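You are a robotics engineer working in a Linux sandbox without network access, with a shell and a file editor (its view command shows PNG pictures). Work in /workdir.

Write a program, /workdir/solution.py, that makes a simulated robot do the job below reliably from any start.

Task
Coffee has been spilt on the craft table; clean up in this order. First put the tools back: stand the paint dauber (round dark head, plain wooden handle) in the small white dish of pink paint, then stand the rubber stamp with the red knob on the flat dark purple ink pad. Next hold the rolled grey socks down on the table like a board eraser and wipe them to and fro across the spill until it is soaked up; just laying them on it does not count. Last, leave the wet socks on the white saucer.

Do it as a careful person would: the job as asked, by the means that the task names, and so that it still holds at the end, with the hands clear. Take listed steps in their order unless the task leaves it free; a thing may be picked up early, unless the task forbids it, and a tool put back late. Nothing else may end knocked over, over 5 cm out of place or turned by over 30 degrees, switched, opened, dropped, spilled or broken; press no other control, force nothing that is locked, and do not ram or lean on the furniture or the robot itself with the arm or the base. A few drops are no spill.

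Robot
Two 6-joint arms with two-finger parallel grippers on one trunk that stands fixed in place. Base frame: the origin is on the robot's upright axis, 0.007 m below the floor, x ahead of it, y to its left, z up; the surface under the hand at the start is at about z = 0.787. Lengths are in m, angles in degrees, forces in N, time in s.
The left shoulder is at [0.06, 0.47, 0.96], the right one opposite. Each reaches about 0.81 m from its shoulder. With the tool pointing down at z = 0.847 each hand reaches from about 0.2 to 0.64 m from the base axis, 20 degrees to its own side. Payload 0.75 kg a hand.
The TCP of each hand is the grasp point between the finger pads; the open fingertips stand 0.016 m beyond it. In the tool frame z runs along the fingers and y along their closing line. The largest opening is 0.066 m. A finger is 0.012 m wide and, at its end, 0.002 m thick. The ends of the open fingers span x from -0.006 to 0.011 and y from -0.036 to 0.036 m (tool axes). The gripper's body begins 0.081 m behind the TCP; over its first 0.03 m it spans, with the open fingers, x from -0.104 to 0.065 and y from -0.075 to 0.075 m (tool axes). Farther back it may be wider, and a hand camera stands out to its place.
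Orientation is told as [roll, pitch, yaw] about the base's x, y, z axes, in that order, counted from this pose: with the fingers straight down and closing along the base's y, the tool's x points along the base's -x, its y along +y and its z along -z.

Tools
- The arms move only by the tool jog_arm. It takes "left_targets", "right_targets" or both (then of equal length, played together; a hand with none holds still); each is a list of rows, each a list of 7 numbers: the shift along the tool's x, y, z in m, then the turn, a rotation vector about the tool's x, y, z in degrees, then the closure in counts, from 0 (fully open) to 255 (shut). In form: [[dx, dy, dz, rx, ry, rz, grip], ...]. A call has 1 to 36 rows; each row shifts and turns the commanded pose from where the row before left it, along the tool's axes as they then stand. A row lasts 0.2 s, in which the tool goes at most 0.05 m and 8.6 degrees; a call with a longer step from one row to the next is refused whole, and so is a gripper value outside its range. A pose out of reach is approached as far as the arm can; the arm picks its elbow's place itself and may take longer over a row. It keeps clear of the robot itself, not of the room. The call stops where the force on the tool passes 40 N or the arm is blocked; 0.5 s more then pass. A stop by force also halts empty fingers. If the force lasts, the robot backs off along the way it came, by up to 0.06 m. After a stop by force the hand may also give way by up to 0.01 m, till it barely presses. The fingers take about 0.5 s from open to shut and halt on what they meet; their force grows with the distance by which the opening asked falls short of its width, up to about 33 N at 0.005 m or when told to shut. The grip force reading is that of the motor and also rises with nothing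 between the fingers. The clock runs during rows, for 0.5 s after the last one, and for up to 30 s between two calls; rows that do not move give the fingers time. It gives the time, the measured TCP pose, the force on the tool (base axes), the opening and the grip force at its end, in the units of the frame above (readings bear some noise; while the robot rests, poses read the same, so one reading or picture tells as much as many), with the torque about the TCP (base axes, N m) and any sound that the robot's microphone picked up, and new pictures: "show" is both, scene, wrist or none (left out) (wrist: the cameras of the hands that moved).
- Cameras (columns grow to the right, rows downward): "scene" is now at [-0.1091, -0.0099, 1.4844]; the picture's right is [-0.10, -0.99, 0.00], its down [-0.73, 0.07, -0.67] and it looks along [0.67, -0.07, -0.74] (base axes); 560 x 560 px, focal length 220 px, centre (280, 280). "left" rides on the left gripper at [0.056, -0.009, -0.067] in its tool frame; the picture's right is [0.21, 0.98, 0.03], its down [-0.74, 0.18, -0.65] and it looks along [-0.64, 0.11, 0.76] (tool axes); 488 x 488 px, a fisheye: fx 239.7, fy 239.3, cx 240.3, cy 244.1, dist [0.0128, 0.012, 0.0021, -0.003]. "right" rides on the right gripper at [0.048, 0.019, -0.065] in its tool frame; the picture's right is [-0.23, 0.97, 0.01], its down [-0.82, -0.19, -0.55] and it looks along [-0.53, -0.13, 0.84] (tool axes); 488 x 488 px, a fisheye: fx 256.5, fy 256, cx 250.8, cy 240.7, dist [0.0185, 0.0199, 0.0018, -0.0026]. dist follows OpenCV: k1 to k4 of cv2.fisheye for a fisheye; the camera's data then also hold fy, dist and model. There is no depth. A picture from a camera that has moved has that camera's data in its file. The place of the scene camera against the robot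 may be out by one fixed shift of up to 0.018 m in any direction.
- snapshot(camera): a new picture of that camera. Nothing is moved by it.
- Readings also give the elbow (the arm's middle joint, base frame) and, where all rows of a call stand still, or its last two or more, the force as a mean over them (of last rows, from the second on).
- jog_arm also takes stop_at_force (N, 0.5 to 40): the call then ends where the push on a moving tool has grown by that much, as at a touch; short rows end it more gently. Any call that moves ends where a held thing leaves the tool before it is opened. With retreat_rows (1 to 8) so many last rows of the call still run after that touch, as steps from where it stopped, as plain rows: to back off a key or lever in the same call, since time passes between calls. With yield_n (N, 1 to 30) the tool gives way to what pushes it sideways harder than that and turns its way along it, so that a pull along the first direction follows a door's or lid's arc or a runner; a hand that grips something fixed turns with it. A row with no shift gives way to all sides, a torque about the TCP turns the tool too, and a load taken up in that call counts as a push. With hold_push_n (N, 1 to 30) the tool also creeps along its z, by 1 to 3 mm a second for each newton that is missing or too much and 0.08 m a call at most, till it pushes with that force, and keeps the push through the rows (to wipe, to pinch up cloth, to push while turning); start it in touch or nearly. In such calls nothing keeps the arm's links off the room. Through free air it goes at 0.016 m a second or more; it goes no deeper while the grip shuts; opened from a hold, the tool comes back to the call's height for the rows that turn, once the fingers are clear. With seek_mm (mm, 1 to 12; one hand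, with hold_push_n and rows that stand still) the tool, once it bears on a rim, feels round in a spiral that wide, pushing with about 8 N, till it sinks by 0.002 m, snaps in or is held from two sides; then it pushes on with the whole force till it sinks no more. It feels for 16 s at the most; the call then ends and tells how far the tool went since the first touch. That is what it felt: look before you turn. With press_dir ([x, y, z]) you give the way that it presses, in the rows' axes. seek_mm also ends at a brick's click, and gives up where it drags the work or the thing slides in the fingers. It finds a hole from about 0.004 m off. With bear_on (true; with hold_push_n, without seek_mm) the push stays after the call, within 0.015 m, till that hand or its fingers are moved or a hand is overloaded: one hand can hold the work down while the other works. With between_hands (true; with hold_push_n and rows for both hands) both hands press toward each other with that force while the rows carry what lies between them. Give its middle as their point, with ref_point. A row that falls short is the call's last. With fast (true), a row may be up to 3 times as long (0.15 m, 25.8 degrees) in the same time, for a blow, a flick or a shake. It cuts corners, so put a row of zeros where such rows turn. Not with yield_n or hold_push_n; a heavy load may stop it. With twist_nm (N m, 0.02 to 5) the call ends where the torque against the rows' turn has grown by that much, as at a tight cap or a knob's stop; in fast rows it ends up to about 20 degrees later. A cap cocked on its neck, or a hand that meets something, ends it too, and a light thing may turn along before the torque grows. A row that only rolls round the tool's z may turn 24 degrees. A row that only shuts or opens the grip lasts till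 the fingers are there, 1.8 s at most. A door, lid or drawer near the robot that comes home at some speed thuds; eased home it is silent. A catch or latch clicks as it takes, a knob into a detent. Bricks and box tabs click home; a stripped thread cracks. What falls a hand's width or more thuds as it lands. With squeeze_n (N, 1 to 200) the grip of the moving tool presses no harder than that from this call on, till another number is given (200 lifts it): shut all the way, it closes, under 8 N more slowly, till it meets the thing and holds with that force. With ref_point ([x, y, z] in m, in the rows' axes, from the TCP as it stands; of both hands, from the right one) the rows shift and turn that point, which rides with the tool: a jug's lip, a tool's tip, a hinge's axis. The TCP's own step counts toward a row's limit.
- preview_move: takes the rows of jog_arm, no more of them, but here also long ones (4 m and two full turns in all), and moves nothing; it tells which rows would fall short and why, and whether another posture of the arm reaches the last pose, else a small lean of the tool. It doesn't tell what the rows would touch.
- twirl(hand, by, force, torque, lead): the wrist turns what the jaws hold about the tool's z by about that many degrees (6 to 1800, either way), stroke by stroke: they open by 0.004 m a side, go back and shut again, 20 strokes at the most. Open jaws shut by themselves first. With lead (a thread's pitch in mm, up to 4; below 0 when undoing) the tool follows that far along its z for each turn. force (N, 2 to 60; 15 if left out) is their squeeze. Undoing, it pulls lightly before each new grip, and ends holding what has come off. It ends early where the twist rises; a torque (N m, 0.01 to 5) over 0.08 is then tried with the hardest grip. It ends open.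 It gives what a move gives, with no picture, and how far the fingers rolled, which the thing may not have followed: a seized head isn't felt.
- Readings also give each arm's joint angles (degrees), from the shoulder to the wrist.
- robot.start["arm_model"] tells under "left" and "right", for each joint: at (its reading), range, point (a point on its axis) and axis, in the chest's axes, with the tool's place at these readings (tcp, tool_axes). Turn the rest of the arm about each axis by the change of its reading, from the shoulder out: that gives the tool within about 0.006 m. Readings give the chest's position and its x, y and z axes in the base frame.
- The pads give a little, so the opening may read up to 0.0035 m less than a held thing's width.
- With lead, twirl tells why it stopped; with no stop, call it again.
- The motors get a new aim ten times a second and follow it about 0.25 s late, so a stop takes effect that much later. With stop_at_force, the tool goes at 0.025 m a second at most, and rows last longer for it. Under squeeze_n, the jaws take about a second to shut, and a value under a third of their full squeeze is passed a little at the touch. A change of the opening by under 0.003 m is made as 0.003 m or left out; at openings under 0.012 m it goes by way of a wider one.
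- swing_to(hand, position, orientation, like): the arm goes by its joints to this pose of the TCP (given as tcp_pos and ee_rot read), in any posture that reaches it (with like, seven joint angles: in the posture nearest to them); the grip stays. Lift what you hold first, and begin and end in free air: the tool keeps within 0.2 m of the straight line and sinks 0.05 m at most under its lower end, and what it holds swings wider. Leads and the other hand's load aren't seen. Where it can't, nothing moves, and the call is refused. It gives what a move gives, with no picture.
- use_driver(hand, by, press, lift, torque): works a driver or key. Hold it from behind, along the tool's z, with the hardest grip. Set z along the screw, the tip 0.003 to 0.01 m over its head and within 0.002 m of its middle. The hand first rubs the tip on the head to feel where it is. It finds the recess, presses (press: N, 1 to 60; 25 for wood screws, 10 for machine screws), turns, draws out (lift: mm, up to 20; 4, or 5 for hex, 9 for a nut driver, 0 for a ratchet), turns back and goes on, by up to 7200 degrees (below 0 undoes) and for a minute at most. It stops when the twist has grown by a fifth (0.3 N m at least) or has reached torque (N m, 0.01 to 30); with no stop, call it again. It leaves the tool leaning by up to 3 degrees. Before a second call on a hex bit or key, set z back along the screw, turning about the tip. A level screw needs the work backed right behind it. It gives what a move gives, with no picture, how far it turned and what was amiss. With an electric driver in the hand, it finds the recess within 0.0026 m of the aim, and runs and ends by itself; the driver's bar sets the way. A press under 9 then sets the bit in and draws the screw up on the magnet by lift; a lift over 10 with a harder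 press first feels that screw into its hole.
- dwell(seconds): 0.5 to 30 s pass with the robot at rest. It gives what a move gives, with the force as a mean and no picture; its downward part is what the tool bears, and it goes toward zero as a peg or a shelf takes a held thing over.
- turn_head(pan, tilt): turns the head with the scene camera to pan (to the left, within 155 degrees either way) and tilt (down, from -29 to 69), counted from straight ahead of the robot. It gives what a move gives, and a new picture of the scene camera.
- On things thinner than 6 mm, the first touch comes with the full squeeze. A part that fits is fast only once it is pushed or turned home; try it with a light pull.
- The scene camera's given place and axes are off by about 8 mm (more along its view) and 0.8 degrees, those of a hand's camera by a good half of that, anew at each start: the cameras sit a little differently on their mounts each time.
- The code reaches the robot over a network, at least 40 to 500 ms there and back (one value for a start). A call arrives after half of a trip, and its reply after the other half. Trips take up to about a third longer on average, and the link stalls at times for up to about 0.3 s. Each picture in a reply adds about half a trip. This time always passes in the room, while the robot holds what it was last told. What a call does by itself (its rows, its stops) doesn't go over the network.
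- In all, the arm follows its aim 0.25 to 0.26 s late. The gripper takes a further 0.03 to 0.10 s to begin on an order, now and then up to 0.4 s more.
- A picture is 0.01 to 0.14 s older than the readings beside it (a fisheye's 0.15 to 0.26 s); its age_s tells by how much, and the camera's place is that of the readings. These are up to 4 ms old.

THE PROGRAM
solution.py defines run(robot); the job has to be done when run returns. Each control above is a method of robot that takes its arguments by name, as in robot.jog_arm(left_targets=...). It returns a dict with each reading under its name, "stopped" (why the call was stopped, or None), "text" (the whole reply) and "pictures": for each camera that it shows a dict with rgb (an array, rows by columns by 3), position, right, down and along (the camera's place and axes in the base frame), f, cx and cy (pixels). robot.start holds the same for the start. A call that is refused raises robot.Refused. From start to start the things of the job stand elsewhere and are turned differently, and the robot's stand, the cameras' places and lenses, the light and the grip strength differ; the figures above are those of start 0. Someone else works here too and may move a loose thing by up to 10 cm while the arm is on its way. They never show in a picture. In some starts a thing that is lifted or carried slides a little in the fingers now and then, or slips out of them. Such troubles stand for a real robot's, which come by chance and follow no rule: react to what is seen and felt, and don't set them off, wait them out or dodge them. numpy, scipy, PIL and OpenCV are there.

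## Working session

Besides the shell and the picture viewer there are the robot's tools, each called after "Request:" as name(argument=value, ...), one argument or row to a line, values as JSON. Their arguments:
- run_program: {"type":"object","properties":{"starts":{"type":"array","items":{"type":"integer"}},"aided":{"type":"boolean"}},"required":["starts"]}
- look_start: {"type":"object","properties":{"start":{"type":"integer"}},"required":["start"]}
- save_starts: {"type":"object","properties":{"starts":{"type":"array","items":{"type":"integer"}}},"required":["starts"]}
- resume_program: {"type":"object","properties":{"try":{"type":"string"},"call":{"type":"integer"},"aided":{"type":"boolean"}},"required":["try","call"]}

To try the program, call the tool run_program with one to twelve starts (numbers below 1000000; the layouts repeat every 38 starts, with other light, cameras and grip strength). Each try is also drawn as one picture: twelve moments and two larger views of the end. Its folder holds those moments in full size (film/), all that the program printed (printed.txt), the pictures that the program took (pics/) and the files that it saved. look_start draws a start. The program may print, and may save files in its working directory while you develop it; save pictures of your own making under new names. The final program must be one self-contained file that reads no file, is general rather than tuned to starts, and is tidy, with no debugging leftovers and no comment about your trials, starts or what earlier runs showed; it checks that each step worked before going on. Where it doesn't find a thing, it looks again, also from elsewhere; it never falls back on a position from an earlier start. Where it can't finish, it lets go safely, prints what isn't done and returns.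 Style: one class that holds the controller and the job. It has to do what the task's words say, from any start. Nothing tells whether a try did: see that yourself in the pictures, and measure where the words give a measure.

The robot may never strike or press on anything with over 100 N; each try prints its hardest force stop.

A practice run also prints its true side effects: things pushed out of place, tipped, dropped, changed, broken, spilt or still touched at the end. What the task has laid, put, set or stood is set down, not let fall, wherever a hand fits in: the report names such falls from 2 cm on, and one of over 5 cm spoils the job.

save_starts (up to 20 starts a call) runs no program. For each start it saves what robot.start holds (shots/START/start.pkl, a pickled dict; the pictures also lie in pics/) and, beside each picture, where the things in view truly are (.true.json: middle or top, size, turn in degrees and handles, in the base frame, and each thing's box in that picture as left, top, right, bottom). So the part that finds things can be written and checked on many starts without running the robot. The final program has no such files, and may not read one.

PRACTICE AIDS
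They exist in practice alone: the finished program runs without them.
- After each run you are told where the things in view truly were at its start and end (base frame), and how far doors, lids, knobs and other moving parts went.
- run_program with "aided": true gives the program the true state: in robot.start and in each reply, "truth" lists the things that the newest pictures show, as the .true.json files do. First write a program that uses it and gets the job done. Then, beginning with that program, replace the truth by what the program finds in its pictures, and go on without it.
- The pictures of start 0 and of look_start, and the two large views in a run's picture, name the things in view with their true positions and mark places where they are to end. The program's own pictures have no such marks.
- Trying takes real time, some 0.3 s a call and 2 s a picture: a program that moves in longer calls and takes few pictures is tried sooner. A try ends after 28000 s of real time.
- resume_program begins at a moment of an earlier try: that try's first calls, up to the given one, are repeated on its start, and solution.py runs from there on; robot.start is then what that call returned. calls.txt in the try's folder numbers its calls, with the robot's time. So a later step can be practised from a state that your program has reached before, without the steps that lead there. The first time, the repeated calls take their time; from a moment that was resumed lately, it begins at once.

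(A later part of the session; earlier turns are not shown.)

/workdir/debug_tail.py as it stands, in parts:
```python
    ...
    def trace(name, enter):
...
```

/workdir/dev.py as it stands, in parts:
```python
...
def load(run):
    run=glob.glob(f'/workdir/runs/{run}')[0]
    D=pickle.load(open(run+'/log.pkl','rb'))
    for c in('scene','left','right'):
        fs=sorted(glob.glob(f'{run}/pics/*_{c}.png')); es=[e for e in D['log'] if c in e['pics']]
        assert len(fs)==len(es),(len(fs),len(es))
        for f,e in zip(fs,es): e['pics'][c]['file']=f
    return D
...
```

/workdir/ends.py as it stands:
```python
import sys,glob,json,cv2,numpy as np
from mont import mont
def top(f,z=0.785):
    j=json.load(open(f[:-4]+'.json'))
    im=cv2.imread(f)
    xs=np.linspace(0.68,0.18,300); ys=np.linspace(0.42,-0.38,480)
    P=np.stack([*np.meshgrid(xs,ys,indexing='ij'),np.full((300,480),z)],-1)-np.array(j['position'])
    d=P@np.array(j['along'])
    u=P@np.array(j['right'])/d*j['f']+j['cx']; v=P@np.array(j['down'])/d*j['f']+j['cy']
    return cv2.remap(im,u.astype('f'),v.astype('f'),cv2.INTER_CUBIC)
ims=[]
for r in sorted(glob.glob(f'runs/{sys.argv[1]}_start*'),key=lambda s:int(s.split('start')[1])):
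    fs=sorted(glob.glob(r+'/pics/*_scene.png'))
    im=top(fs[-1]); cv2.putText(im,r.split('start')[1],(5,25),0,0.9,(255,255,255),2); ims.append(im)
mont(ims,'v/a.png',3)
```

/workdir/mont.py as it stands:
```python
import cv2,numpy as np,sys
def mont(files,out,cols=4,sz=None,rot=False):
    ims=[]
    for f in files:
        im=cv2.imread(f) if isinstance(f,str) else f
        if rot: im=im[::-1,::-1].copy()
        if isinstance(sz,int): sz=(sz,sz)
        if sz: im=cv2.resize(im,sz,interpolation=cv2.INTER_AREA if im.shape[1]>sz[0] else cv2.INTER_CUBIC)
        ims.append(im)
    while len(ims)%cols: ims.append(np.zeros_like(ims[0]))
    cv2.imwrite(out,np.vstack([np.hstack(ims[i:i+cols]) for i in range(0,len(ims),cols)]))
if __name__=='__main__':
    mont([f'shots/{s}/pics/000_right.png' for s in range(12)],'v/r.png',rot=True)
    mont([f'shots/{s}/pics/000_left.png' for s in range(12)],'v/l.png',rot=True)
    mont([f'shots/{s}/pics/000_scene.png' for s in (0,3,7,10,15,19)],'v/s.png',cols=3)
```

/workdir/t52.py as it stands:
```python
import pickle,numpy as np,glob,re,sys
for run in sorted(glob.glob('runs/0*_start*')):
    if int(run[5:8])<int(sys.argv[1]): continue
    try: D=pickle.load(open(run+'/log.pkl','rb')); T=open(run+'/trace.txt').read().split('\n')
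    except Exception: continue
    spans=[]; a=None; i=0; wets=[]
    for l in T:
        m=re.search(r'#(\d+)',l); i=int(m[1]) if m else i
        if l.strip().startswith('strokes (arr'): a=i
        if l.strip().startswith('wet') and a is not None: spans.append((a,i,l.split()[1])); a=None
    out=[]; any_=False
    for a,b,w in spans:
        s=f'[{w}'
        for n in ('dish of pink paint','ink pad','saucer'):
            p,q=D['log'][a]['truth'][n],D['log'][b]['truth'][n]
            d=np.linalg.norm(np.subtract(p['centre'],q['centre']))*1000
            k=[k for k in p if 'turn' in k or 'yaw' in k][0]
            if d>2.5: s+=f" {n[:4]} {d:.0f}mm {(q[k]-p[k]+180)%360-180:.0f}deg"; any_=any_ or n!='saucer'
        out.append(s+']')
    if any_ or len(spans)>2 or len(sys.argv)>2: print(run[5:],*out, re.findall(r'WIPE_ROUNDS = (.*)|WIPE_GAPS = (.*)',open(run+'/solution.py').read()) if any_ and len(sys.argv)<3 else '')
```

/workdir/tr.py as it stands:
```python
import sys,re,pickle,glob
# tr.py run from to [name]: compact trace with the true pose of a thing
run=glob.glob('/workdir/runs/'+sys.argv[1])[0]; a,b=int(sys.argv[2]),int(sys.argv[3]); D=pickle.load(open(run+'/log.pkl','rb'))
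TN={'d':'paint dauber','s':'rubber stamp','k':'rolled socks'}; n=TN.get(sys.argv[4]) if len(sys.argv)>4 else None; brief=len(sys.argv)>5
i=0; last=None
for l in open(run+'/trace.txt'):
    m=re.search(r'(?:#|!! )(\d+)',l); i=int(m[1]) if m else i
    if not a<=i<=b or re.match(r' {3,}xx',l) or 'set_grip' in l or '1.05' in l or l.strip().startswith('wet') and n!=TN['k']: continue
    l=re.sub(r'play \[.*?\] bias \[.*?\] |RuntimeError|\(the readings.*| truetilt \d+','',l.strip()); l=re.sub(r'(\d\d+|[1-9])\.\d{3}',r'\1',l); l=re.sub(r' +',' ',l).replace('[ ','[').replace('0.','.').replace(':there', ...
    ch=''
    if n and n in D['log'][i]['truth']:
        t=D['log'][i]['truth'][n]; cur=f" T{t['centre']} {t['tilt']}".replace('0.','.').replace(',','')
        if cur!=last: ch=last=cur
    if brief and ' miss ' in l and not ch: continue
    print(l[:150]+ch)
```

Request:
run_program(
  starts=[35,26,30,32,37,122],
  aided=true,
)

```text
start 35: the program ran to its end; ended at 273 s after 118 calls; force stops 3, the hardest at 40 N; side effects: none; picture: runs/026_start35/film.png
truly, at the start (base frame, m): paint dauber middle [0.469, -0.11, 0.829], turned 109.0 degrees; dish of pink paint middle [0.556, 0.012, 0.799], turned -172.0 degrees; rubber stamp middle [0.509, -0.229, 0.823], turned -50.0 degrees; ink pad middle [0.472, 0.131, 0.795], turned 89.0 degrees; rolled socks middle [0.402, -0.207, 0.812], turned 17.0 degrees; saucer middle [0.32, 0.116, 0.797], turned -84.0 degrees; label maker z key middle [0.545, -0.375, 0.825], slid to -0.0 (shut 0.0, open 0.003); label maker a key middle [0.563, -0.362, 0.825], slid to -0.0 (shut 0.0, open 0.003); label maker x key middle [0.549, -0.393, 0.825], slid to -0.0 (shut 0.0, open 0.003); label maker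 clear button middle [0.529, -0.413, 0.825], slid to -0.0 (shut 0.0, open 0.003); label maker s key middle [0.567, -0.38, 0.825], slid to -0.0 (shut 0.0, open 0.003); label maker w key middle [0.586, -0.366, 0.825], slid to -0.0 (shut 0.0, open 0.003); label maker c key middle [0.553, -0.411, 0.825], slid to -0.0 (shut 0.0, open 0.003); label maker d key middle [0.571, -0.397, 0.825], slid to -0.0 (shut 0.0, open 0.003); ticket in a laminating pouch middle [0.558, 0.182, 0.787], turned -180.0 degrees; label maker v key middle [0.557, -0.428, 0.825], slid to -0.0 (shut 0.0, open 0.003)
truly, at the end (base frame, m): paint dauber middle [0.555, 0.016, 0.834], turned 150.0 degrees; dish of pink paint middle [0.556, 0.012, 0.799], turned -172.0 degrees; rubber stamp middle [0.478, 0.134, 0.838], turned 4.0 degrees; ink pad middle [0.47, 0.132, 0.795], turned 89.0 degrees; rolled socks middle [0.326, 0.118, 0.822], turned -29.0 degrees; saucer middle [0.322, 0.116, 0.797], turned -81.0 degrees; plywood door sign middle [0.373, 0.612, 0.793], turned -90.0 degrees; label maker clear button middle [0.529, -0.413, 0.825], slid to -0.0 (shut 0.0, open 0.003); label maker print button middle [0.546, -0.491, 0.825], slid to -0.0 (shut 0.0, open 0.003); label maker c key middle [0.553, -0.411, 0.825], slid to -0.0 (shut 0.0, open 0.003); label maker v key middle [0.557, -0.428, 0.825], slid to -0.0 (shut 0.0, open 0.003); label maker x key middle [0.549, -0.393, 0.825], slid to -0.0 (shut 0.0, open 0.003); label maker b key middle [0.561, -0.446, 0.825], slid to -0.0 (shut 0.0, open 0.003); label maker z key middle [0.545, -0.375, 0.825], slid to -0.0 (shut 0.0, open 0.003); label maker n key middle [0.565, -0.463, 0.825], slid to -0.0 (shut 0.0, open 0.003); label maker m key middle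 [0.569, -0.481, 0.825], slid to -0.0 (shut 0.0, open 0.003)
truly, parts that move: label maker z key slides from 0 (shut) to 3 (open) mm: -0 at the start, -0 to -0 on the way, -0 at the end; label maker a key slides from 0 (shut) to 3 (open) mm: -0 at the start, -0 to -0 on the way, -0 at the end; label maker x key slides from 0 (shut) to 3 (open) mm: -0 at the start, -0 to -0 on the way, -0 at the end; label maker clear button slides from 0 (shut) to 3 (open) mm: -0 at the start, -0 to -0 on the way, -0 at the end; label maker s key slides from 0 (shut) to 3 (open) mm: -0 at the start, -0 to -0 on the way, -0 at the end; label maker w key slides from 0 (shut) to 3 (open) mm: -0 at the start, -0 to -0 on the way, -0 at the end; label maker c key slides from 0 (shut) to 3 (open) mm: -0 at the start, -0 to -0 on the way, -0 at the end; label maker d key slides from 0 (shut) to 3 (open) mm: -0 at the start, -0 to -0 on the way, -0 at the end
Done.

start 26: the program ran to its end; ended at 261 s after 111 calls; force stops 0; side effects: none; picture: runs/026_start26/film.png
truly, at the start (base frame, m): paint dauber middle [0.438, -0.196, 0.829], turned -149.0 degrees; dish of pink paint middle [0.463, -0.016, 0.799], turned -2.0 degrees; rubber stamp middle [0.566, -0.23, 0.823], turned -160.0 degrees; ink pad middle [0.458, 0.12, 0.795], turned 68.0 degrees; rolled socks middle [0.32, -0.291, 0.812], turned -143.0 degrees; saucer middle [0.316, 0.134, 0.796], turned 0.0 degrees; ticket in a laminating pouch middle [0.54, 0.125, 0.787], turned 168.0 degrees; label maker clear button middle [0.547, -0.344, 0.826], slid to -0.0 (shut 0.0, open 0.003); label maker print button middle [0.504, -0.412, 0.826], slid to -0.0 (shut 0.0, open 0.003); label maker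 x key middle [0.575, -0.344, 0.826], slid to -0.0 (shut 0.0, open 0.003); label maker c key middle [0.565, -0.359, 0.826], slid to -0.0 (shut 0.0, open 0.003); label maker z key middle [0.584, -0.328, 0.826], slid to -0.0 (shut 0.0, open 0.003); label maker v key middle [0.556, -0.374, 0.826], slid to -0.0 (shut 0.0, open 0.003); label maker b key middle [0.546, -0.389, 0.826], slid to -0.0 (shut 0.0, open 0.003); label maker n key middle [0.537, -0.405, 0.826], slid to -0.0 (shut 0.0, open 0.003); label maker m key middle [0.527, -0.42, 0.826], slid to -0.0 (shut 0.0, open 0.003)
truly, at the end (base frame, m): paint dauber middle [0.462, -0.017, 0.834], turned -135.0 degrees; dish of pink paint middle [0.463, -0.016, 0.799], turned -2.0 degrees; rubber stamp middle [0.461, 0.123, 0.838], turned -69.0 degrees; ink pad middle [0.458, 0.12, 0.795], turned 68.0 degrees; rolled socks middle [0.32, 0.137, 0.824], turned -24.0 degrees; saucer middle [0.318, 0.137, 0.796], turned 1.0 degrees; label maker print button middle [0.504, -0.412, 0.826], slid to -0.0 (shut 0.0, open 0.003); plywood door sign middle [0.4, 0.608, 0.793], turned -93.0 degrees; label maker l key middle [0.531, -0.454, 0.826], slid to -0.0 (shut 0.0, open 0.003); label maker m key middle [0.527, -0.42, 0.826], slid to -0.0 (shut 0.0, open 0.003); label maker k key middle [0.54, -0.439, 0.826], slid to -0.0 (shut 0.0, open 0.003); label maker p key middle [0.544, -0.473, 0.826], slid to -0.0 (shut 0.0, open 0.003); label maker n key middle [0.537, -0.405, 0.826], slid to -0.0 (shut 0.0, open 0.003); label maker o key middle [0.553, -0.458, 0.826], slid to -0.0 (shut 0.0, open 0.003); label maker j key middle [0.55, -0.423, 0.826], slid to -0.0 (shut 0.0, open 0.003); label maker b key middle [0.546, -0.389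, 0.826], slid to -0.0 (shut 0.0, open 0.003)
truly, parts that move: label maker clear button slides from 0 (shut) to 3 (open) mm: -0 at the start, -0 to -0 on the way, -0 at the end; label maker print button slides from 0 (shut) to 3 (open) mm: -0 at the start, -0 to -0 on the way, -0 at the end; label maker x key slides from 0 (shut) to 3 (open) mm: -0 at the start, -0 to -0 on the way, -0 at the end; label maker c key slides from 0 (shut) to 3 (open) mm: -0 at the start, -0 to -0 on the way, -0 at the end; label maker z key slides from 0 (shut) to 3 (open) mm: -0 at the start, -0 to -0 on the way, -0 at the end; label maker v key slides from 0 (shut) to 3 (open) mm: -0 at the start, -0 to -0 on the way, -0 at the end; label maker b key slides from 0 (shut) to 3 (open) mm: -0 at the start, -0 to -0 on the way, -0 at the end; label maker n key slides from 0 (shut) to 3 (open) mm: -0 at the start, -0 to -0 on the way, -0 at the end
Done.

start 30: the program ran to its end; ended at 309 s after 140 calls; force stops 0; side effects: none; picture: runs/026_start30/film.png
truly, at the start (base frame, m): paint dauber middle [0.663, -0.122, 0.821], turned -9.0 degrees; dish of pink paint middle [0.603, -0.074, 0.791], turned 2.0 degrees; rubber stamp middle [0.614, -0.298, 0.814], turned -35.0 degrees; ink pad middle [0.49, -0.038, 0.786], turned 130.0 degrees; rolled socks middle [0.526, -0.343, 0.803], turned 115.0 degrees; saucer middle [0.366, 0.145, 0.788], turned -96.0 degrees; ticket in a laminating pouch middle [0.572, 0.098, 0.779], turned -155.0 degrees; badge blank with its print middle [0.544, 0.211, 0.781], turned 180.0 degrees; badge blank with its print middle [0.565, 0.298, 0.781], turned 102.0 degrees; label maker clear button middle [0.647, -0.43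, 0.817], slid to -0.0 (shut 0.0, open 0.003); badge blank with its print middle [0.547, 0.386, 0.781], turned -146.0 degrees; label maker print button middle [0.629, -0.508, 0.817], slid to -0.0 (shut 0.0, open 0.003)
truly, at the end (base frame, m): paint dauber middle [0.605, -0.073, 0.826], turned -2.0 degrees; dish of pink paint middle [0.603, -0.074, 0.791], turned 2.0 degrees; rubber stamp middle [0.496, -0.036, 0.829], turned -7.0 degrees; ink pad middle [0.492, -0.037, 0.786], turned 131.0 degrees; rolled socks middle [0.365, 0.156, 0.814], turned -91.0 degrees; saucer middle [0.366, 0.146, 0.788], turned -98.0 degrees; plywood door sign middle [0.366, 0.507, 0.784], turned -83.0 degrees; coaster with a transfer middle [0.53, 0.486, 0.78], turned -81.0 degrees; ticket in a laminating pouch middle [0.346, 0.681, 0.779], turned -83.0 degrees; coaster with a transfer middle [0.518, 0.591, 0.78], turned -87.0 degrees; badge blank with its print middle [0.547, 0.386, 0.781], turned -146.0 degrees; label maker print button middle [0.629, -0.508, 0.817], slid to -0.0 (shut 0.0, open 0.003); heat press heat dial middle [0.645, 0.555, 0.832], turned to 0.0 degrees (shut 0.0, open 120.0); coaster with a transfer middle [0.505, 0.695, 0.78], turned -83.0 degrees; badge blank with its print middle [0.565, 0.298, 0.781], turned 102.0 degrees; label maker clear button middle [0.647, -0.43, 0.817], slid to -0.0 (shut 0.0, open 0.003)
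truly, parts that move: label maker clear button slides from 0 (shut) to 3 (open) mm: -0 at the start, -0 to -0 on the way, -0 at the end; label maker print button slides from 0 (shut) to 3 (open) mm: -0 at the start, -0 to -0 on the way, -0 at the end; label maker m key slides from 0 (shut) to 3 (open) mm: -0 at the start, -0 to -0 on the way, -0 at the end; heat press heat dial turns from 0 (shut) to 120 (open) degrees: 0 at the start, 0 to 0 on the way, 0 at the end; label maker z key slides from 0 (shut) to 3 (open) mm: -0 at the start, -0 to -0 on the way, -0 at the end; label maker a key slides from 0 (shut) to 3 (open) mm: -0 at the start, -0 to -0 on the way, -0 at the end; label maker x key slides from 0 (shut) to 3 (open) mm: -0 at the start, -0 to -0 on the way, -0 at the end; label maker q key slides from 0 (shut) to 3 (open) mm: -0 at the start, -0 to -0 on the way, -0 at the end
Done.

start 32: the program ran to its end; ended at 303 s after 140 calls; force stops 0; side effects: none; picture: runs/026_start32/film.png
truly, at the start (base frame, m): paint dauber middle [0.499, -0.23, 0.817], turned -104.0 degrees; dish of pink paint middle [0.485, -0.143, 0.787], turned -50.0 degrees; rubber stamp middle [0.435, -0.285, 0.811], turned -121.0 degrees; ink pad middle [0.423, 0.053, 0.782], turned -86.0 degrees; rolled socks middle [0.349, -0.272, 0.8], turned -121.0 degrees; saucer middle [0.399, 0.259, 0.785], turned -180.0 degrees; label maker clear button middle [0.493, -0.378, 0.814], slid to -0.0 (shut 0.0, open 0.003); label maker x key middle [0.521, -0.377, 0.814], slid to -0.0 (shut 0.0, open 0.003); label maker z key middle [0.53, -0.361, 0.814], slid to -0.0 (shut 0.0, open 0.003); label maker c key middle [0.512, -0.392, 0.814], slid to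 -0.0 (shut 0.0, open 0.003); label maker v key middle [0.504, -0.408, 0.814], slid to -0.0 (shut 0.0, open 0.003); label maker print button middle [0.454, -0.448, 0.814], slid to -0.0 (shut 0.0, open 0.003); label maker b key middle [0.495, -0.424, 0.814], slid to -0.0 (shut 0.0, open 0.003); label maker s key middle [0.544, -0.379, 0.814], slid to -0.0 (shut 0.0, open 0.003); label maker d key middle [0.535, -0.395, 0.814], slid to -0.0 (shut 0.0, open 0.003); label maker a key middle [0.553, -0.363, 0.814], slid to -0.0 (shut 0.0, open 0.003)
truly, at the end (base frame, m): paint dauber middle [0.486, -0.144, 0.822], turned -105.0 degrees; dish of pink paint middle [0.485, -0.143, 0.787], turned -50.0 degrees; rubber stamp middle [0.433, 0.06, 0.826], turned -47.0 degrees; ink pad middle [0.423, 0.053, 0.782], turned -87.0 degrees; rolled socks middle [0.403, 0.265, 0.81], turned 65.0 degrees; saucer middle [0.401, 0.259, 0.785], turned 180.0 degrees; label maker print button middle [0.454, -0.448, 0.814], slid to -0.0 (shut 0.0, open 0.003); label maker m key middle [0.478, -0.456, 0.814], slid to -0.0 (shut 0.0, open 0.003); label maker l key middle [0.483, -0.489, 0.814], slid to -0.0 (shut 0.0, open 0.003); label maker n key middle [0.486, -0.44, 0.814], slid to -0.0 (shut 0.0, open 0.003); label maker k key middle [0.492, -0.474, 0.814], slid to -0.0 (shut 0.0, open 0.003); plywood door sign middle [0.378, 0.579, 0.781], turned -93.0 degrees; label maker j key middle [0.5, -0.458, 0.814], slid to -0.0 (shut 0.0, open 0.003); label maker p key middle [0.497, -0.507, 0.814], slid to -0.0 (shut 0.0, open 0.003); label maker b key middle [0.495, -0.424, 0.814], slid to -0.0 (shut 0.0, open 0.003); label maker o key middle [0.506, -0.492, 0.814], slid to -0.0 (shut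 0.0, open 0.003)
truly, parts that move: label maker clear button slides from 0 (shut) to 3 (open) mm: -0 at the start, -0 to -0 on the way, -0 at the end; label maker x key slides from 0 (shut) to 3 (open) mm: -0 at the start, -0 to -0 on the way, -0 at the end; label maker z key slides from 0 (shut) to 3 (open) mm: -0 at the start, -0 to -0 on the way, -0 at the end; label maker c key slides from 0 (shut) to 3 (open) mm: -0 at the start, -0 to -0 on the way, -0 at the end; label maker v key slides from 0 (shut) to 3 (open) mm: -0 at the start, -0 to -0 on the way, -0 at the end; label maker print button slides from 0 (shut) to 3 (open) mm: -0 at the start, -0 to -0 on the way, -0 at the end; label maker b key slides from 0 (shut) to 3 (open) mm: -0 at the start, -0 to -0 on the way, -0 at the end; label maker s key slides from 0 (shut) to 3 (open) mm: -0 at the start, -0 to -0 on the way, -0 at the end
Done.

start 37: the program ran to its end; ended at 282 s after 145 calls; force stops 0; side effects: none; picture: runs/026_start37/film.png
truly, at the start (base frame, m): paint dauber middle [0.499, -0.132, 0.814], turned -90.0 degrees; dish of pink paint middle [0.54, -0.059, 0.784], turned 152.0 degrees; rubber stamp middle [0.505, -0.243, 0.808], turned 175.0 degrees; ink pad middle [0.479, 0.127, 0.779], turned 99.0 degrees; rolled socks middle [0.472, -0.384, 0.797], turned -74.0 degrees; saucer middle [0.351, 0.071, 0.781], turned -2.0 degrees; label maker z key middle [0.58, -0.368, 0.81], slid to -0.0 (shut 0.0, open 0.003); label maker clear button middle [0.569, -0.407, 0.81], slid to -0.0 (shut 0.0, open 0.003); label maker a key middle [0.597, -0.352, 0.81], slid to -0.0 (shut 0.0, open 0.003); label maker x key middle [0.587, -0.385, 0.81], slid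 to -0.0 (shut 0.0, open 0.003); label maker s key middle [0.603, -0.369, 0.81], slid to -0.0 (shut 0.0, open 0.003); label maker q key middle [0.614, -0.337, 0.81], slid to -0.0 (shut 0.0, open 0.003); label maker c key middle [0.593, -0.402, 0.81], slid to -0.0 (shut 0.0, open 0.003); label maker w key middle [0.62, -0.354, 0.81], slid to -0.0 (shut 0.0, open 0.003); label maker d key middle [0.609, -0.386, 0.81], slid to -0.0 (shut 0.0, open 0.003); label maker v key middle [0.599, -0.419, 0.81], slid to -0.0 (shut 0.0, open 0.003)
truly, at the end (base frame, m): paint dauber middle [0.541, -0.063, 0.819], turned -91.0 degrees; dish of pink paint middle [0.54, -0.059, 0.784], turned 152.0 degrees; rubber stamp middle [0.484, 0.133, 0.823], turned -88.0 degrees; ink pad middle [0.479, 0.127, 0.779], turned 99.0 degrees; rolled socks middle [0.36, 0.083, 0.807], turned -29.0 degrees; saucer middle [0.356, 0.075, 0.781], turned -1.0 degrees; plywood door sign middle [0.377, 0.615, 0.778], turned -87.0 degrees; label maker clear button middle [0.569, -0.407, 0.81], slid to -0.0 (shut 0.0, open 0.003); badge blank with its print middle [0.552, 0.478, 0.774], turned 123.0 degrees; label maker print button middle [0.596, -0.482, 0.81], slid to -0.0 (shut 0.0, open 0.003); label maker z key middle [0.58, -0.368, 0.81], slid to -0.0 (shut 0.0, open 0.003); label maker x key middle [0.587, -0.385, 0.81], slid to -0.0 (shut 0.0, open 0.003); coaster with a transfer middle [0.538, 0.582, 0.774], turned -85.0 degrees; label maker v key middle [0.599, -0.419, 0.81], slid to -0.0 (shut 0.0, open 0.003); label maker a key middle [0.597, -0.352, 0.81], slid to -0.0 (shut 0.0, open 0.003); label maker d key middle [0.609, -0.386, 0.81], slid to -0.0 (shut 0.0, open 0.003)
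truly, parts that move: label maker z key slides from 0 (shut) to 3 (open) mm: -0 at the start, -0 to -0 on the way, -0 at the end; label maker clear button slides from 0 (shut) to 3 (open) mm: -0 at the start, -0 to -0 on the way, -0 at the end; label maker a key slides from 0 (shut) to 3 (open) mm: -0 at the start, -0 to -0 on the way, -0 at the end; label maker x key slides from 0 (shut) to 3 (open) mm: -0 at the start, -0 to -0 on the way, -0 at the end; label maker s key slides from 0 (shut) to 3 (open) mm: -0 at the start, -0 to -0 on the way, -0 at the end; label maker q key slides from 0 (shut) to 3 (open) mm: -0 at the start, -0 to -0 on the way, -0 at the end; label maker c key slides from 0 (shut) to 3 (open) mm: -0 at the start, -0 to -0 on the way, -0 at the end; label maker w key slides from 0 (shut) to 3 (open) mm: -0 at the start, -0 to -0 on the way, -0 at the end
Done.

start 122: the program ran to its end; ended at 300 s after 141 calls; force stops 0; side effects: none; picture: runs/026_start122/film.png
truly, at the start (base frame, m): paint dauber middle [0.537, -0.087, 0.824], turned 172.0 degrees; dish of pink paint middle [0.469, 0.026, 0.794], turned 156.0 degrees; rubber stamp middle [0.439, -0.227, 0.818], turned 79.0 degrees; ink pad middle [0.466, 0.151, 0.789], turned 75.0 degrees; rolled socks middle [0.264, -0.301, 0.807], turned -157.0 degrees; saucer middle [0.328, 0.158, 0.791], turned -17.0 degrees; label maker q key middle [0.479, -0.36, 0.82], slid to -0.0 (shut 0.0, open 0.003); label maker a key middle [0.468, -0.38, 0.82], slid to -0.0 (shut 0.0, open 0.003); label maker power switch middle [0.519, -0.335, 0.824], slid to 0.0 (shut 0.0, open 0.014); label maker z key middle [0.457, -0.4, 0.82], slid to -0.0 (shut 0.0, open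 0.003); label maker w key middle [0.49, -0.374, 0.82], slid to -0.0 (shut 0.0, open 0.003); label maker s key middle [0.479, -0.394, 0.82], slid to -0.0 (shut 0.0, open 0.003); label maker x key middle [0.468, -0.414, 0.82], slid to -0.0 (shut 0.0, open 0.003); label maker e key middle [0.501, -0.388, 0.82], slid to -0.0 (shut 0.0, open 0.003); label maker d key middle [0.49, -0.408, 0.82], slid to -0.0 (shut 0.0, open 0.003); label maker c key middle [0.479, -0.428, 0.82], slid to -0.0 (shut 0.0, open 0.003)
truly, at the end (base frame, m): paint dauber middle [0.466, 0.028, 0.83], turned -176.0 degrees; dish of pink paint middle [0.469, 0.027, 0.794], turned 155.0 degrees; rubber stamp middle [0.468, 0.15, 0.833], turned 136.0 degrees; ink pad middle [0.466, 0.15, 0.789], turned 76.0 degrees; rolled socks middle [0.324, 0.167, 0.818], turned 160.0 degrees; saucer middle [0.324, 0.157, 0.791], turned -17.0 degrees; label maker clear button middle [0.458, -0.44, 0.82], slid to -0.0 (shut 0.0, open 0.003); label maker z key middle [0.457, -0.4, 0.82], slid to -0.0 (shut 0.0, open 0.003); label maker x key middle [0.468, -0.414, 0.82], slid to -0.0 (shut 0.0, open 0.003); label maker c key middle [0.479, -0.428, 0.82], slid to -0.0 (shut 0.0, open 0.003); label maker v key middle [0.49, -0.442, 0.82], slid to -0.0 (shut 0.0, open 0.003); label maker s key middle [0.479, -0.394, 0.82], slid to -0.0 (shut 0.0, open 0.003); label maker b key middle [0.501, -0.456, 0.82], slid to -0.0 (shut 0.0, open 0.003); label maker d key middle [0.49, -0.408, 0.82], slid to -0.0 (shut 0.0, open 0.003); label maker f key middle [0.501, -0.422, 0.82], slid to -0.0 (shut 0.0, open 0.003); label maker print button middle [0.508, -0.503, 0.82], slid to -0.0 (shut 0.0, open 0.003)
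truly, parts that move: label maker q key slides from 0 (shut) to 3 (open) mm: -0 at the start, -0 to -0 on the way, -0 at the end; label maker a key slides from 0 (shut) to 3 (open) mm: -0 at the start, -0 to -0 on the way, -0 at the end; label maker power switch slides from 0 (shut) to 14 (open) mm: 0 at the start, 0 to 0 on the way, 0 at the end; label maker z key slides from 0 (shut) to 3 (open) mm: -0 at the start, -0 to -0 on the way, -0 at the end; label maker w key slides from 0 (shut) to 3 (open) mm: -0 at the start, -0 to -0 on the way, -0 at the end; label maker s key slides from 0 (shut) to 3 (open) mm: -0 at the start, -0 to -0 on the way, -0 at the end; label maker x key slides from 0 (shut) to 3 (open) mm: -0 at the start, -0 to -0 on the way, -0 at the end; label maker e key slides from 0 (shut) to 3 (open) mm: -0 at the start, -0 to -0 on the way, -0 at the end
Done.
```

```bash
cd /workdir && python t52.py 26 all; python t50.py 26; python t51.py | grep 026_; python ends.py 026; python tr.py 025_start36 8 40 d b | cut -c1-170
```

```text
026_start122 [0] 
026_start26 [7] 
026_start30 [4] [1] 
026_start32 [10] [5] 
026_start35 [0] 
026_start37 [0] 
026_start122 r size [0.056, 0.08, 0.05] zmiss -0.7 tqx -0.39 moved y -0.4 
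026_start26 r size [0.056, 0.08, 0.05] zmiss 0.5 tqx 0.40 moved y 0.0 
026_start30 r size [0.056, 0.08, 0.05] zmiss 0.8 tqx -0.03 moved y 0.9 
026_start30 l size [0.056, 0.08, 0.05] zmiss -0.3 tqx 0.15 moved y 4.1 
026_start32 r size [0.056, 0.08, 0.05] zmiss 0.1 tqx 0.46 moved y 0.9 
026_start32 l size [0.056, 0.08, 0.05] zmiss 0.2 tqx 0.24 moved y 1.1 
026_start35 r size [0.056, 0.08, 0.05] zmiss -1.5 tqx -0.08 moved y -2.9 
026_start37 r size [0.056, 0.08, 0.05] zmiss -0.3 tqx 0.01 moved y -1.2 
0.3018579625931766 1.8804396120103728 8
026_start35 12 left stretch 0.596 radial -21 across 1 stopped in row 2 ( ['40 N']
026_start35 13 left stretch 0.592 radial -29 across 3 stopped in row 3 ( ['40 N']
026_start35 14 left stretch 0.588 radial -34 across 4 stopped in row 4 ( ['40 N']
#9 r to [.473 -.268 .881 24 25. ] miss [.6 .9 1.4] F9 op .0108 T[.463 -.278 .865] 2
#9 held <dauber [.464 -.272 .825] m.00 v.00 lean 0 yaw -5 err [1. 6. 3.]> tilt 25 [.034 -.001 .047]
#9 t33.3 > deliver
#10 r to [.539 -.046 .89 40 24] miss [-2.5 -2.3 -6. ] F5 op .0097 T[.526 -.065 .869] 3
#10 scene sta:.94 soc:.96 dis:hidden pad:.98 sau:.99
#10 held <dauber [.527 -.058 .827] m.00 v.00 lean 0 yaw 9 err [1. 7. 2.]> tilt 24 [.035 -.001 .047]
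#10 sight = <dish [.539 -.049 .781] m.99 v.45 lean 2 yaw -1 err [3. 4. -2.]>
#11 r to [.549 -.039 .876 40 23] miss [2.5 2.7 .6] F28 op .0077 T[.539 -.055 .861] 7
#11 t4.5 > lower_to_touch right [.549 -.039 .844 40 23]
#21 t51.4 > let_go T[.531 -.063 .832] 11
xx deliver ('it slipped out of the fingers')
#22 t53.0 > survey T[.535 -.054 .831] 4
#24 scene dau:.89 sta:.93 soc:.95 dis:hidden pad:.97 sau:.99
#24 t58.3 > pick dauber
#24 plan_pick = (right [.551 -.048 .837 39 3. ])
#25 scene dau:hidden sta:.91 soc:.96 dis:hidden pad:.97 sau:1.00
#25 sight = <dauber [.543 -.051 .788] m.94 v1.00 lean 8 yaw -16 err [8. 3. 1.]>
#26 sight_again = <dauber [.539 -.051 .79 ] m.94 v1.00 lean 7 yaw -13 err [4. 3. 3.]>
#27 sight_again = <dauber [.54 -.051 .79 ] m.92 v1.00 lean 7 yaw -13 err [5. 3. 3.]>
#28 sight_again = <dauber [.541 -.05 .792] m.90 v1.00 lean 12 yaw -12 err [6. 4. 5.]>
#29 sight_again = <dauber [.539 -.051 .792] m.91 v1.00 lean 10 yaw -12 err [4. 3. 5.]>
#30 sight_again = <dauber [.543 -.05 .793] m.89 v1.00 lean 16 yaw -6 err [8. 4. 6.]>
#31 sight_again = <dauber [.54 -.051 .793] m.91 v1.00 lean 12 yaw -9 err [5. 3. 6.]>
#33 r to [.528 -.044 .882 39 3. ] miss [2.6 2.7 1.7] F8 op .015 T[.533 -.048 .87] 2
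#33 held <dauber [.534 -.04 .829] m.00 v.00 lean 1 yaw -11 err [1. 8. 2.]> tilt 29 [.024 -.001 .05 ]
#33 t82.9 > deliver
#34 r to [.53 -.041 .89 39 3. ] miss [-1.1 -.6 -.9] F8 op .015 T[.532 -.048 .876] 1
#35 r to [.528 -.055 .887 40 28] miss [-1.2 -3.1 -5.3] F7 op .0147 T[.529 -.064 .869] 1
#35 scene sta:.98 soc:.95 dis:hidden pad:.98 sau:.99
#35 held <dauber [.531 -.058 .826] m.00 v.00 lean 1 yaw -11 err [2. 6. .]> tilt 29 [.024 -.002 .05 ]
#35 sight = <dish [.539 -.048 .782] m.99 v.87 lean 2 yaw 3 err [3. 5. -1.]>
#36 r to [.535 -.049 .875 40 29] miss [3.6 3.4 8.4] F22 op .0147 T[.541 -.052 .87] 1
#36 t88.8 > lower_to_touch right [.535 -.049 .843 40 29]
#37 r to [.535 -.049 .873 40 29] miss [-4.1 -2. -3.3] F24 op .0147 T[.533 -.058 .857] 2
#38 r to [.535 -.049 .869 40 29] miss [-4.3 -2.3 -2.2] F6 op .0147 T[.533 -.057 .854] 1
#39 r to [.535 -.049 .865 40 29] miss [-3.6 -1.7 -.5] F6 op .0147 T[.533 -.057 .851] 1
#40 r to [.535 -.049 .861 40 29] miss [-3.6 -1.7 -.9] F5 op .0147 T[.533 -.057 .847] 1
```

View /workdir/v/a.png

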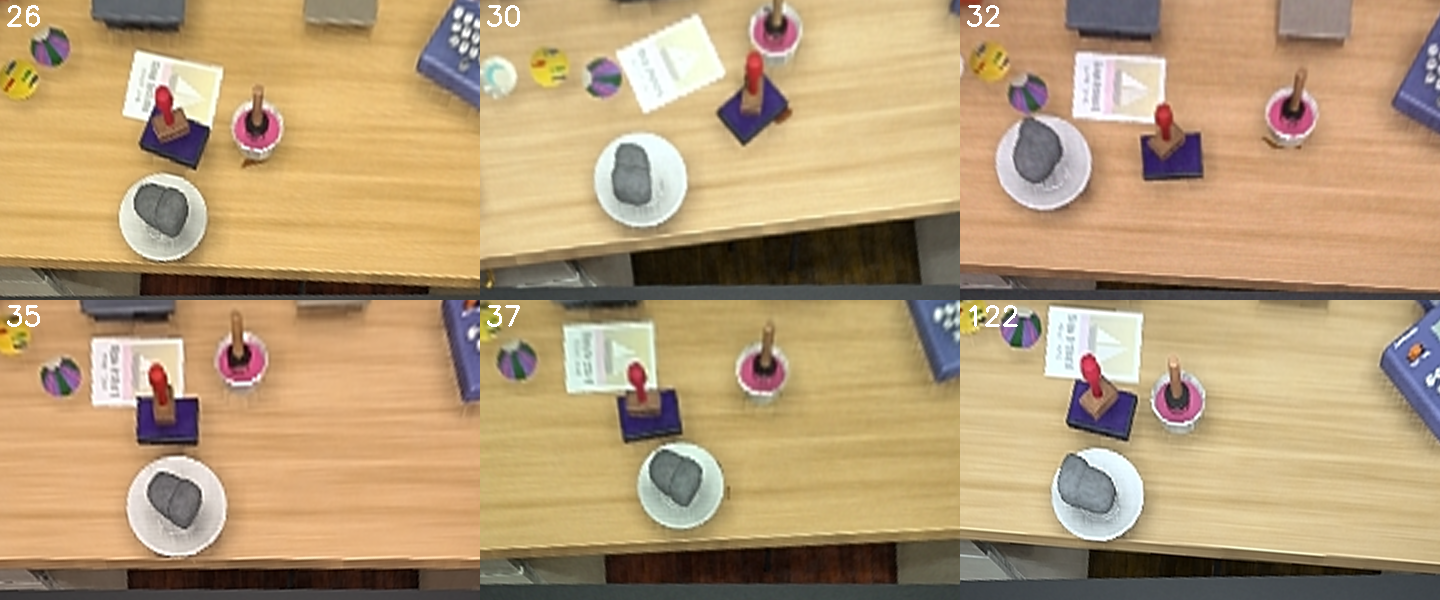

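```bash
cd /workdir && for s in 26 30 32; do echo $s $(grep -E "^ *(wet|strokes)" runs/026_start$s/trace.txt | tail -n +3| tr -s ' ' | tr '\n' ';'); done; cat > t54.py <<'EOF'
import pickle,numpy as np,glob,re,sys
for run in sorted(glob.glob('runs/0*_start*')):
    if int(run[5:8])<int(sys.argv[1]) or run[5:8]=='023': continue
    try: D=pickle.load(open(run+'/log.pkl','rb')); T=open(run+'/trace.txt').read().split('\n')
    except Exception: continue
    on=False; ops=[]
    for l in T:
        if '> pick' in l: on='dauber' in l; ops=[]; held=None
        if on and 'plan_pick' in l: plan=l.split('=')[1].replace(']',' ').split(); 
        if on and ' held ' in l and held is None: held=l[l.rindex('tilt'):]
        m=re.search(r'#(\d+) ([lr]) to .* op (\S+)',l)
        if on and m and float(m[3])<0.05: ops.append((float(m[3])*1000,D['log'][int(m[1])]['r'][{'l':'left','r':'right'}[m[2]]+'_finger_force'],D['log'][int(m[1])]['truth']['paint dauber']['tilt']))
        if on and '> let_go' in l and ops:
            print(run[5:],plan[0][1],held,' '.join('%.1f/%.0f/%d'%o for o in ops[:4]+ops[-1:])); ops=[]
EOF
python t54.py 22; python - <<'EOF'
import glob
from mont import mont
fs=sorted(glob.glob('runs/025_start36/pics/*_right.png')); print([f[-13:-10] for f in fs[:22]])
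import cv2
mont([cv2.imread(f)[60:360,100:400] for f in fs[4:8]+fs[14:18]],'v/a.png',4,360,rot=True)
EOF
```

```text
26 wet 1063 of 1060; strokes (arr(155, 5) arr(16, 5) arr(7, 5)); wet 7 of 1060; strokes (); strokes (); wet 6 of 1060;
30 wet 1084 of 1082; strokes (arr(173, 5) arr(13, 5)); wet 4 of 1082; strokes (arr(11, 5)); wet 1 of 1082; wet 1 of 1082; wet 1 of 1082;
32 wet 1022 of 1021; strokes (arr(111, 5) arr(66, 5)); wet 10 of 1021; strokes (arr(29, 5)); wet 5 of 1021; wet 5 of 1021; wet 5 of 1021;
022_start152 r tilt 46 [ 0.046 -0.001  0.034] 10.5/15/1 10.1/14/7 10.1/13/2 10.1/14/2 10.1/13/0
022_start153 l tilt 43 [0.042 0.001 0.037] 11.4/10/1 11.4/10/0 11.4/10/5 11.4/10/4 11.4/10/1
022_start155 r tilt 26 [ 0.035 -0.002  0.049] 11.2/10/0 11.2/10/0 11.2/9/2 11.2/9/2 10.5/14/0
['000', '005', '006', '007', '008', '012', '013', '031', '032', '033', '034', '036', '037', '038', '041', '043', '059', '063', '064', '065', '068', '069']Traceback (most recent call last):
  File "/workdir/t54.py", line 10, in <module>
    if on and ' held ' in l and held is None: held=l[l.rindex('tilt'):]
                                                     ~~~~~~~~^^^^^^^^
ValueError: substring not found
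```

View /workdir/v/a.png

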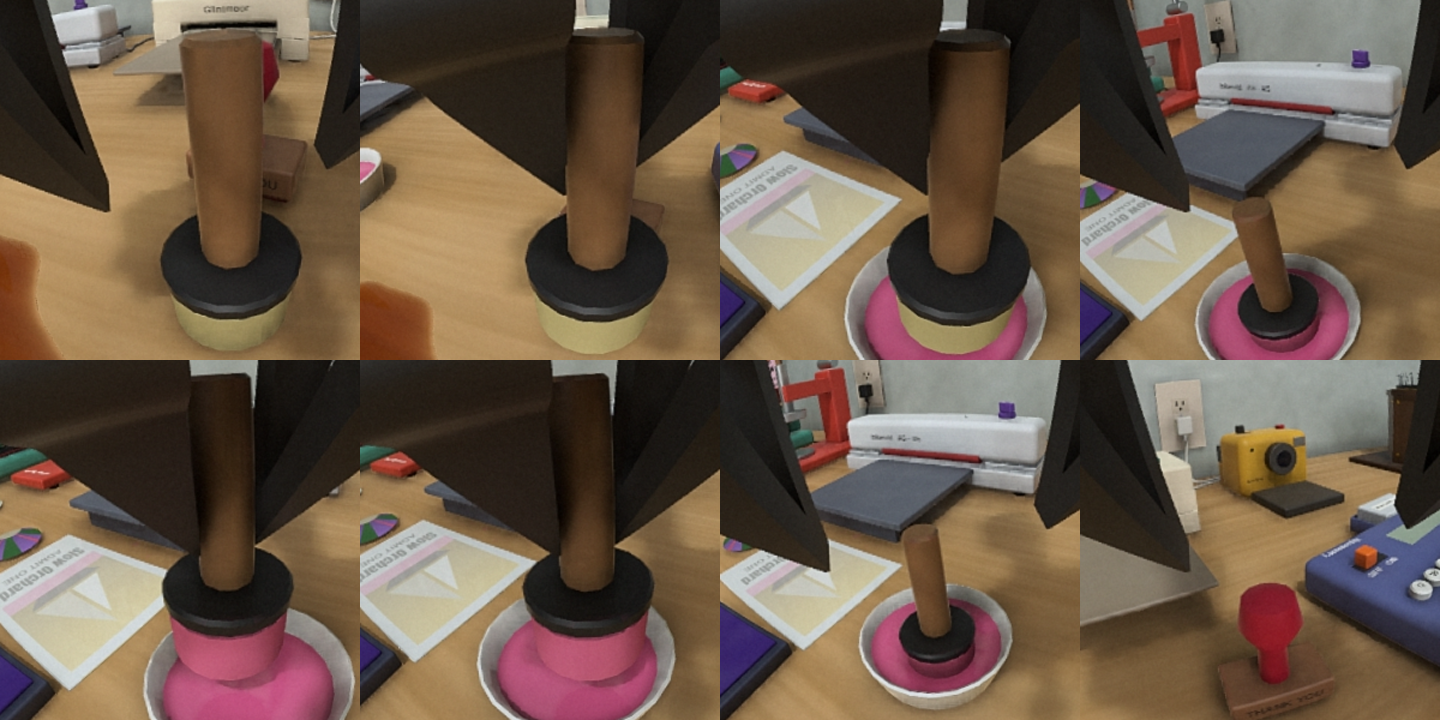

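```bash
cd /workdir && sed -i "s/if on and ' held ' in l and held is None/if on and ' held <' in l and held is None/" t54.py && python t54.py 16 | sed 's/_start/ /; s/0\.0/./g' | cut -c1-120
```

```text
016 20 l tilt 43 [.4  .01 .38] 11.7/22/1 11.7/22/6 11.7/22/6 11.7/22/6 11.7/22/1
016 21 r tilt 29 [ .36 -0.     .45] 11.0/33/2 11.0/33/2 11.0/33/2 11.0/33/2 11.0/33/2
016 21 l tilt 36 [.39 .01 .4 ] 11.2/33/1 11.0/33/3 11.0/33/5 11.0/33/5 11.0/34/2
016 22 r tilt 48 [ .46 -.01  .33] 10.6/28/2 10.6/28/5 10.6/28/2 10.6/28/2 10.6/28/1
016 23 r tilt 26 [ .24 -0.     .47] 14.2/31/2 14.2/31/4 14.2/32/6 14.2/31/6 14.2/31/4
016 24 r tilt 33 [ .36 -0.     .43] 11.2/32/2 11.2/33/3 11.2/33/3 11.2/33/3 11.0/33/2
016 25 r tilt 39 [.43 .01 .39] 10.6/33/1 10.6/33/6 10.6/33/4 10.6/32/4 10.6/33/2
017 0 r None 11.0/33/2 11.0/33/5 11.0/33/54 11.0/33/54
017 0 r None 35.7/0/90 35.7/0/90 11.0/33/56 11.0/33/56
017 0 l tilt 40 [ .43 -.01  .35] 10.3/33/3 10.3/33/10 10.3/33/6 10.3/33/6 10.3/33/4
017 44 r None 11.7/33/0 11.7/32/7 11.2/33/62 11.2/33/62
017 44 r None 35.6/0/91 35.2/0/90 12.1/33/91 12.1/33/90 11.9/33/91
017 44 r tilt 65 [ .58 -0.     .31] 36.1/0/90 36.1/0/90 12.5/33/90 12.5/33/4 12.1/32/1
017 44 r tilt 39 [.38 0.    .4 ] 11.7/33/2 11.7/33/5 11.7/33/6 11.7/33/6 11.4/33/5
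017 46 r None 11.6/33/3 11.6/33/3 11.6/33/64 11.6/33/64
017 46 r tilt 65 [ .64 -0.     .35] 36.0/0/90 36.0/0/90 14.3/33/91 14.3/33/3 14.3/33/3
017 46 r tilt 30 [.33 .01 .45] 12.2/32/2 12.2/32/2 12.2/33/2 12.2/33/2 12.2/34/2
017 5 r None 14.4/33/1 14.4/33/2 14.0/33/59 14.0/33/59
017 5 r tilt 65 [ .57 -.01  .26] 34.9/0/102 34.6/0/102 14.0/33/101 14.0/32/3 14.0/33/2
017 5 r tilt 19 [ .16 -.01  .51] 14.0/33/1 14.0/33/1 14.0/33/1 14.0/33/1 14.0/33/1
018 115 l tilt 42 [.43 .01 .38] 11.2/30/1 11.2/30/5 11.2/30/4 11.2/30/3 11.0/30/1
018 116 r tilt 25 [.33 .02 .49] 11.2/33/1 11.2/32/2 11.2/33/2 11.2/32/2 10.9/33/2
018 118 r None 11.2/22/6 11.2/22/6
018 118 r None 36.0/0/90 36.0/0/90 12.5/23/90 12.3/22/90 12.0/22/94
018 121 l tilt 46 [ .45 -.04  .35] 11.0/33/0 11.0/33/6 11.0/33/6 11.0/33/6 10.8/33/6
018 122 r tilt 31 [.36 .01 .44] 11.2/33/2 11.2/33/3 11.2/33/3 11.2/33/4 11.1/33/3
018 125 l tilt 43 [ .4  -.02  .37] 11.6/33/1 11.6/33/4 11.6/33/3 11.6/33/3 11.6/33/2
018 126 r tilt 27 [ .32 -.01  .45] 11.1/29/2 11.1/29/4 11.1/29/3 11.1/28/3 11.1/29/1
018 127 r tilt 32 [ .36 -.02  .44] 11.3/27/1 11.3/26/2 11.3/26/1 11.3/26/0 11.3/26/0
018 128 r tilt 20 [ .21 -.01  .51] 14.0/33/3 14.0/33/3 14.0/33/3 14.0/33/3 14.0/33/3
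018 130 l tilt 41 [ .45 -0.     .42] 11.5/21/1 11.3/21/6 11.3/20/3 11.3/21/2 11.3/20/1
018 131 r tilt 40 [ .41 -.02  .41] 11.6/32/0 11.6/34/3 11.6/33/2 11.6/33/1 11.6/34/1
018 131 l tilt 35 [.39 .02 .41] 11.1/33/1 11.1/33/4 11.1/33/3 11.1/33/3 11.1/33/2
018 134 l tilt 40 [.39 0.    .39] 11.5/33/1 11.5/33/3 11.5/33/2 11.5/33/2 11.5/33/2
019 115 l tilt 44 [.44 .01 .37] 11.0/31/1 11.0/29/0 11.0/30/5 11.0/30/3 11.0/30/0
019 118 r tilt 26 [ .36 -.01  .48] 10.5/22/3 8.8/22/8 8.8/22/5 8.8/22/4 8.8/22/3
019 122 r tilt 30 [.35 .01 .46] 11.2/33/2 11.2/34/2 11.2/33/3 11.2/33/3 11.2/33/2
019 126 r tilt 28 [ .35 -0.     .47] 11.1/29/0 11.1/28/3 11.1/29/3 11.1/29/3 10.7/29/0
019 51 r tilt 35 [ .37 -.01  .43] 11.6/27/1 11.6/27/1 11.6/27/2 11.6/27/1 11.6/27/0
019 53 r tilt 42 [.45 .03 .39] 10.8/27/1 10.6/27/0 10.4/26/8 9.3/27/7 9.3/27/5
019 53 l tilt 42 [.43 .02 .39] 11.4/27/1 11.4/27/1 11.4/27/1 11.4/28/3 11.2/27/0
020 118 r tilt 28 [ .34 -.02  .47] 11.2/22/2 11.2/22/3 11.2/22/5 11.2/22/5 11.2/22/3
020 156 r tilt 28 [ .35 -.02  .47] 11.0/33/1 11.0/33/3 11.0/33/4 11.0/33/5 11.0/33/3
020 160 r tilt 30 [ .36 -0.     .45] 11.0/31/3 11.0/31/3 11.0/31/3 11.0/31/3 10.8/31/2
020 57 r tilt 48 [.43 .02 .35] 11.7/27/1 10.8/27/6 10.8/27/6 10.8/28/6 10.8/27/5
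020 58 l tilt 42 [.43 .01 .37] 10.6/33/1 10.6/32/0 10.6/33/3 10.6/32/2 10.6/33/2
020 59 r tilt 37 [ .37 -0.     .4 ] 11.9/29/1 11.9/29/1 11.9/29/1Traceback (most recent call last):
  File "/workdir/t54.py", line 9, in <module>
    if on and 'plan_pick' in l: plan=l.split('=')[1].replace(']',' ').split();
                                     ~~~~~~~~~~~~^^^
IndexError: list index out of range
```

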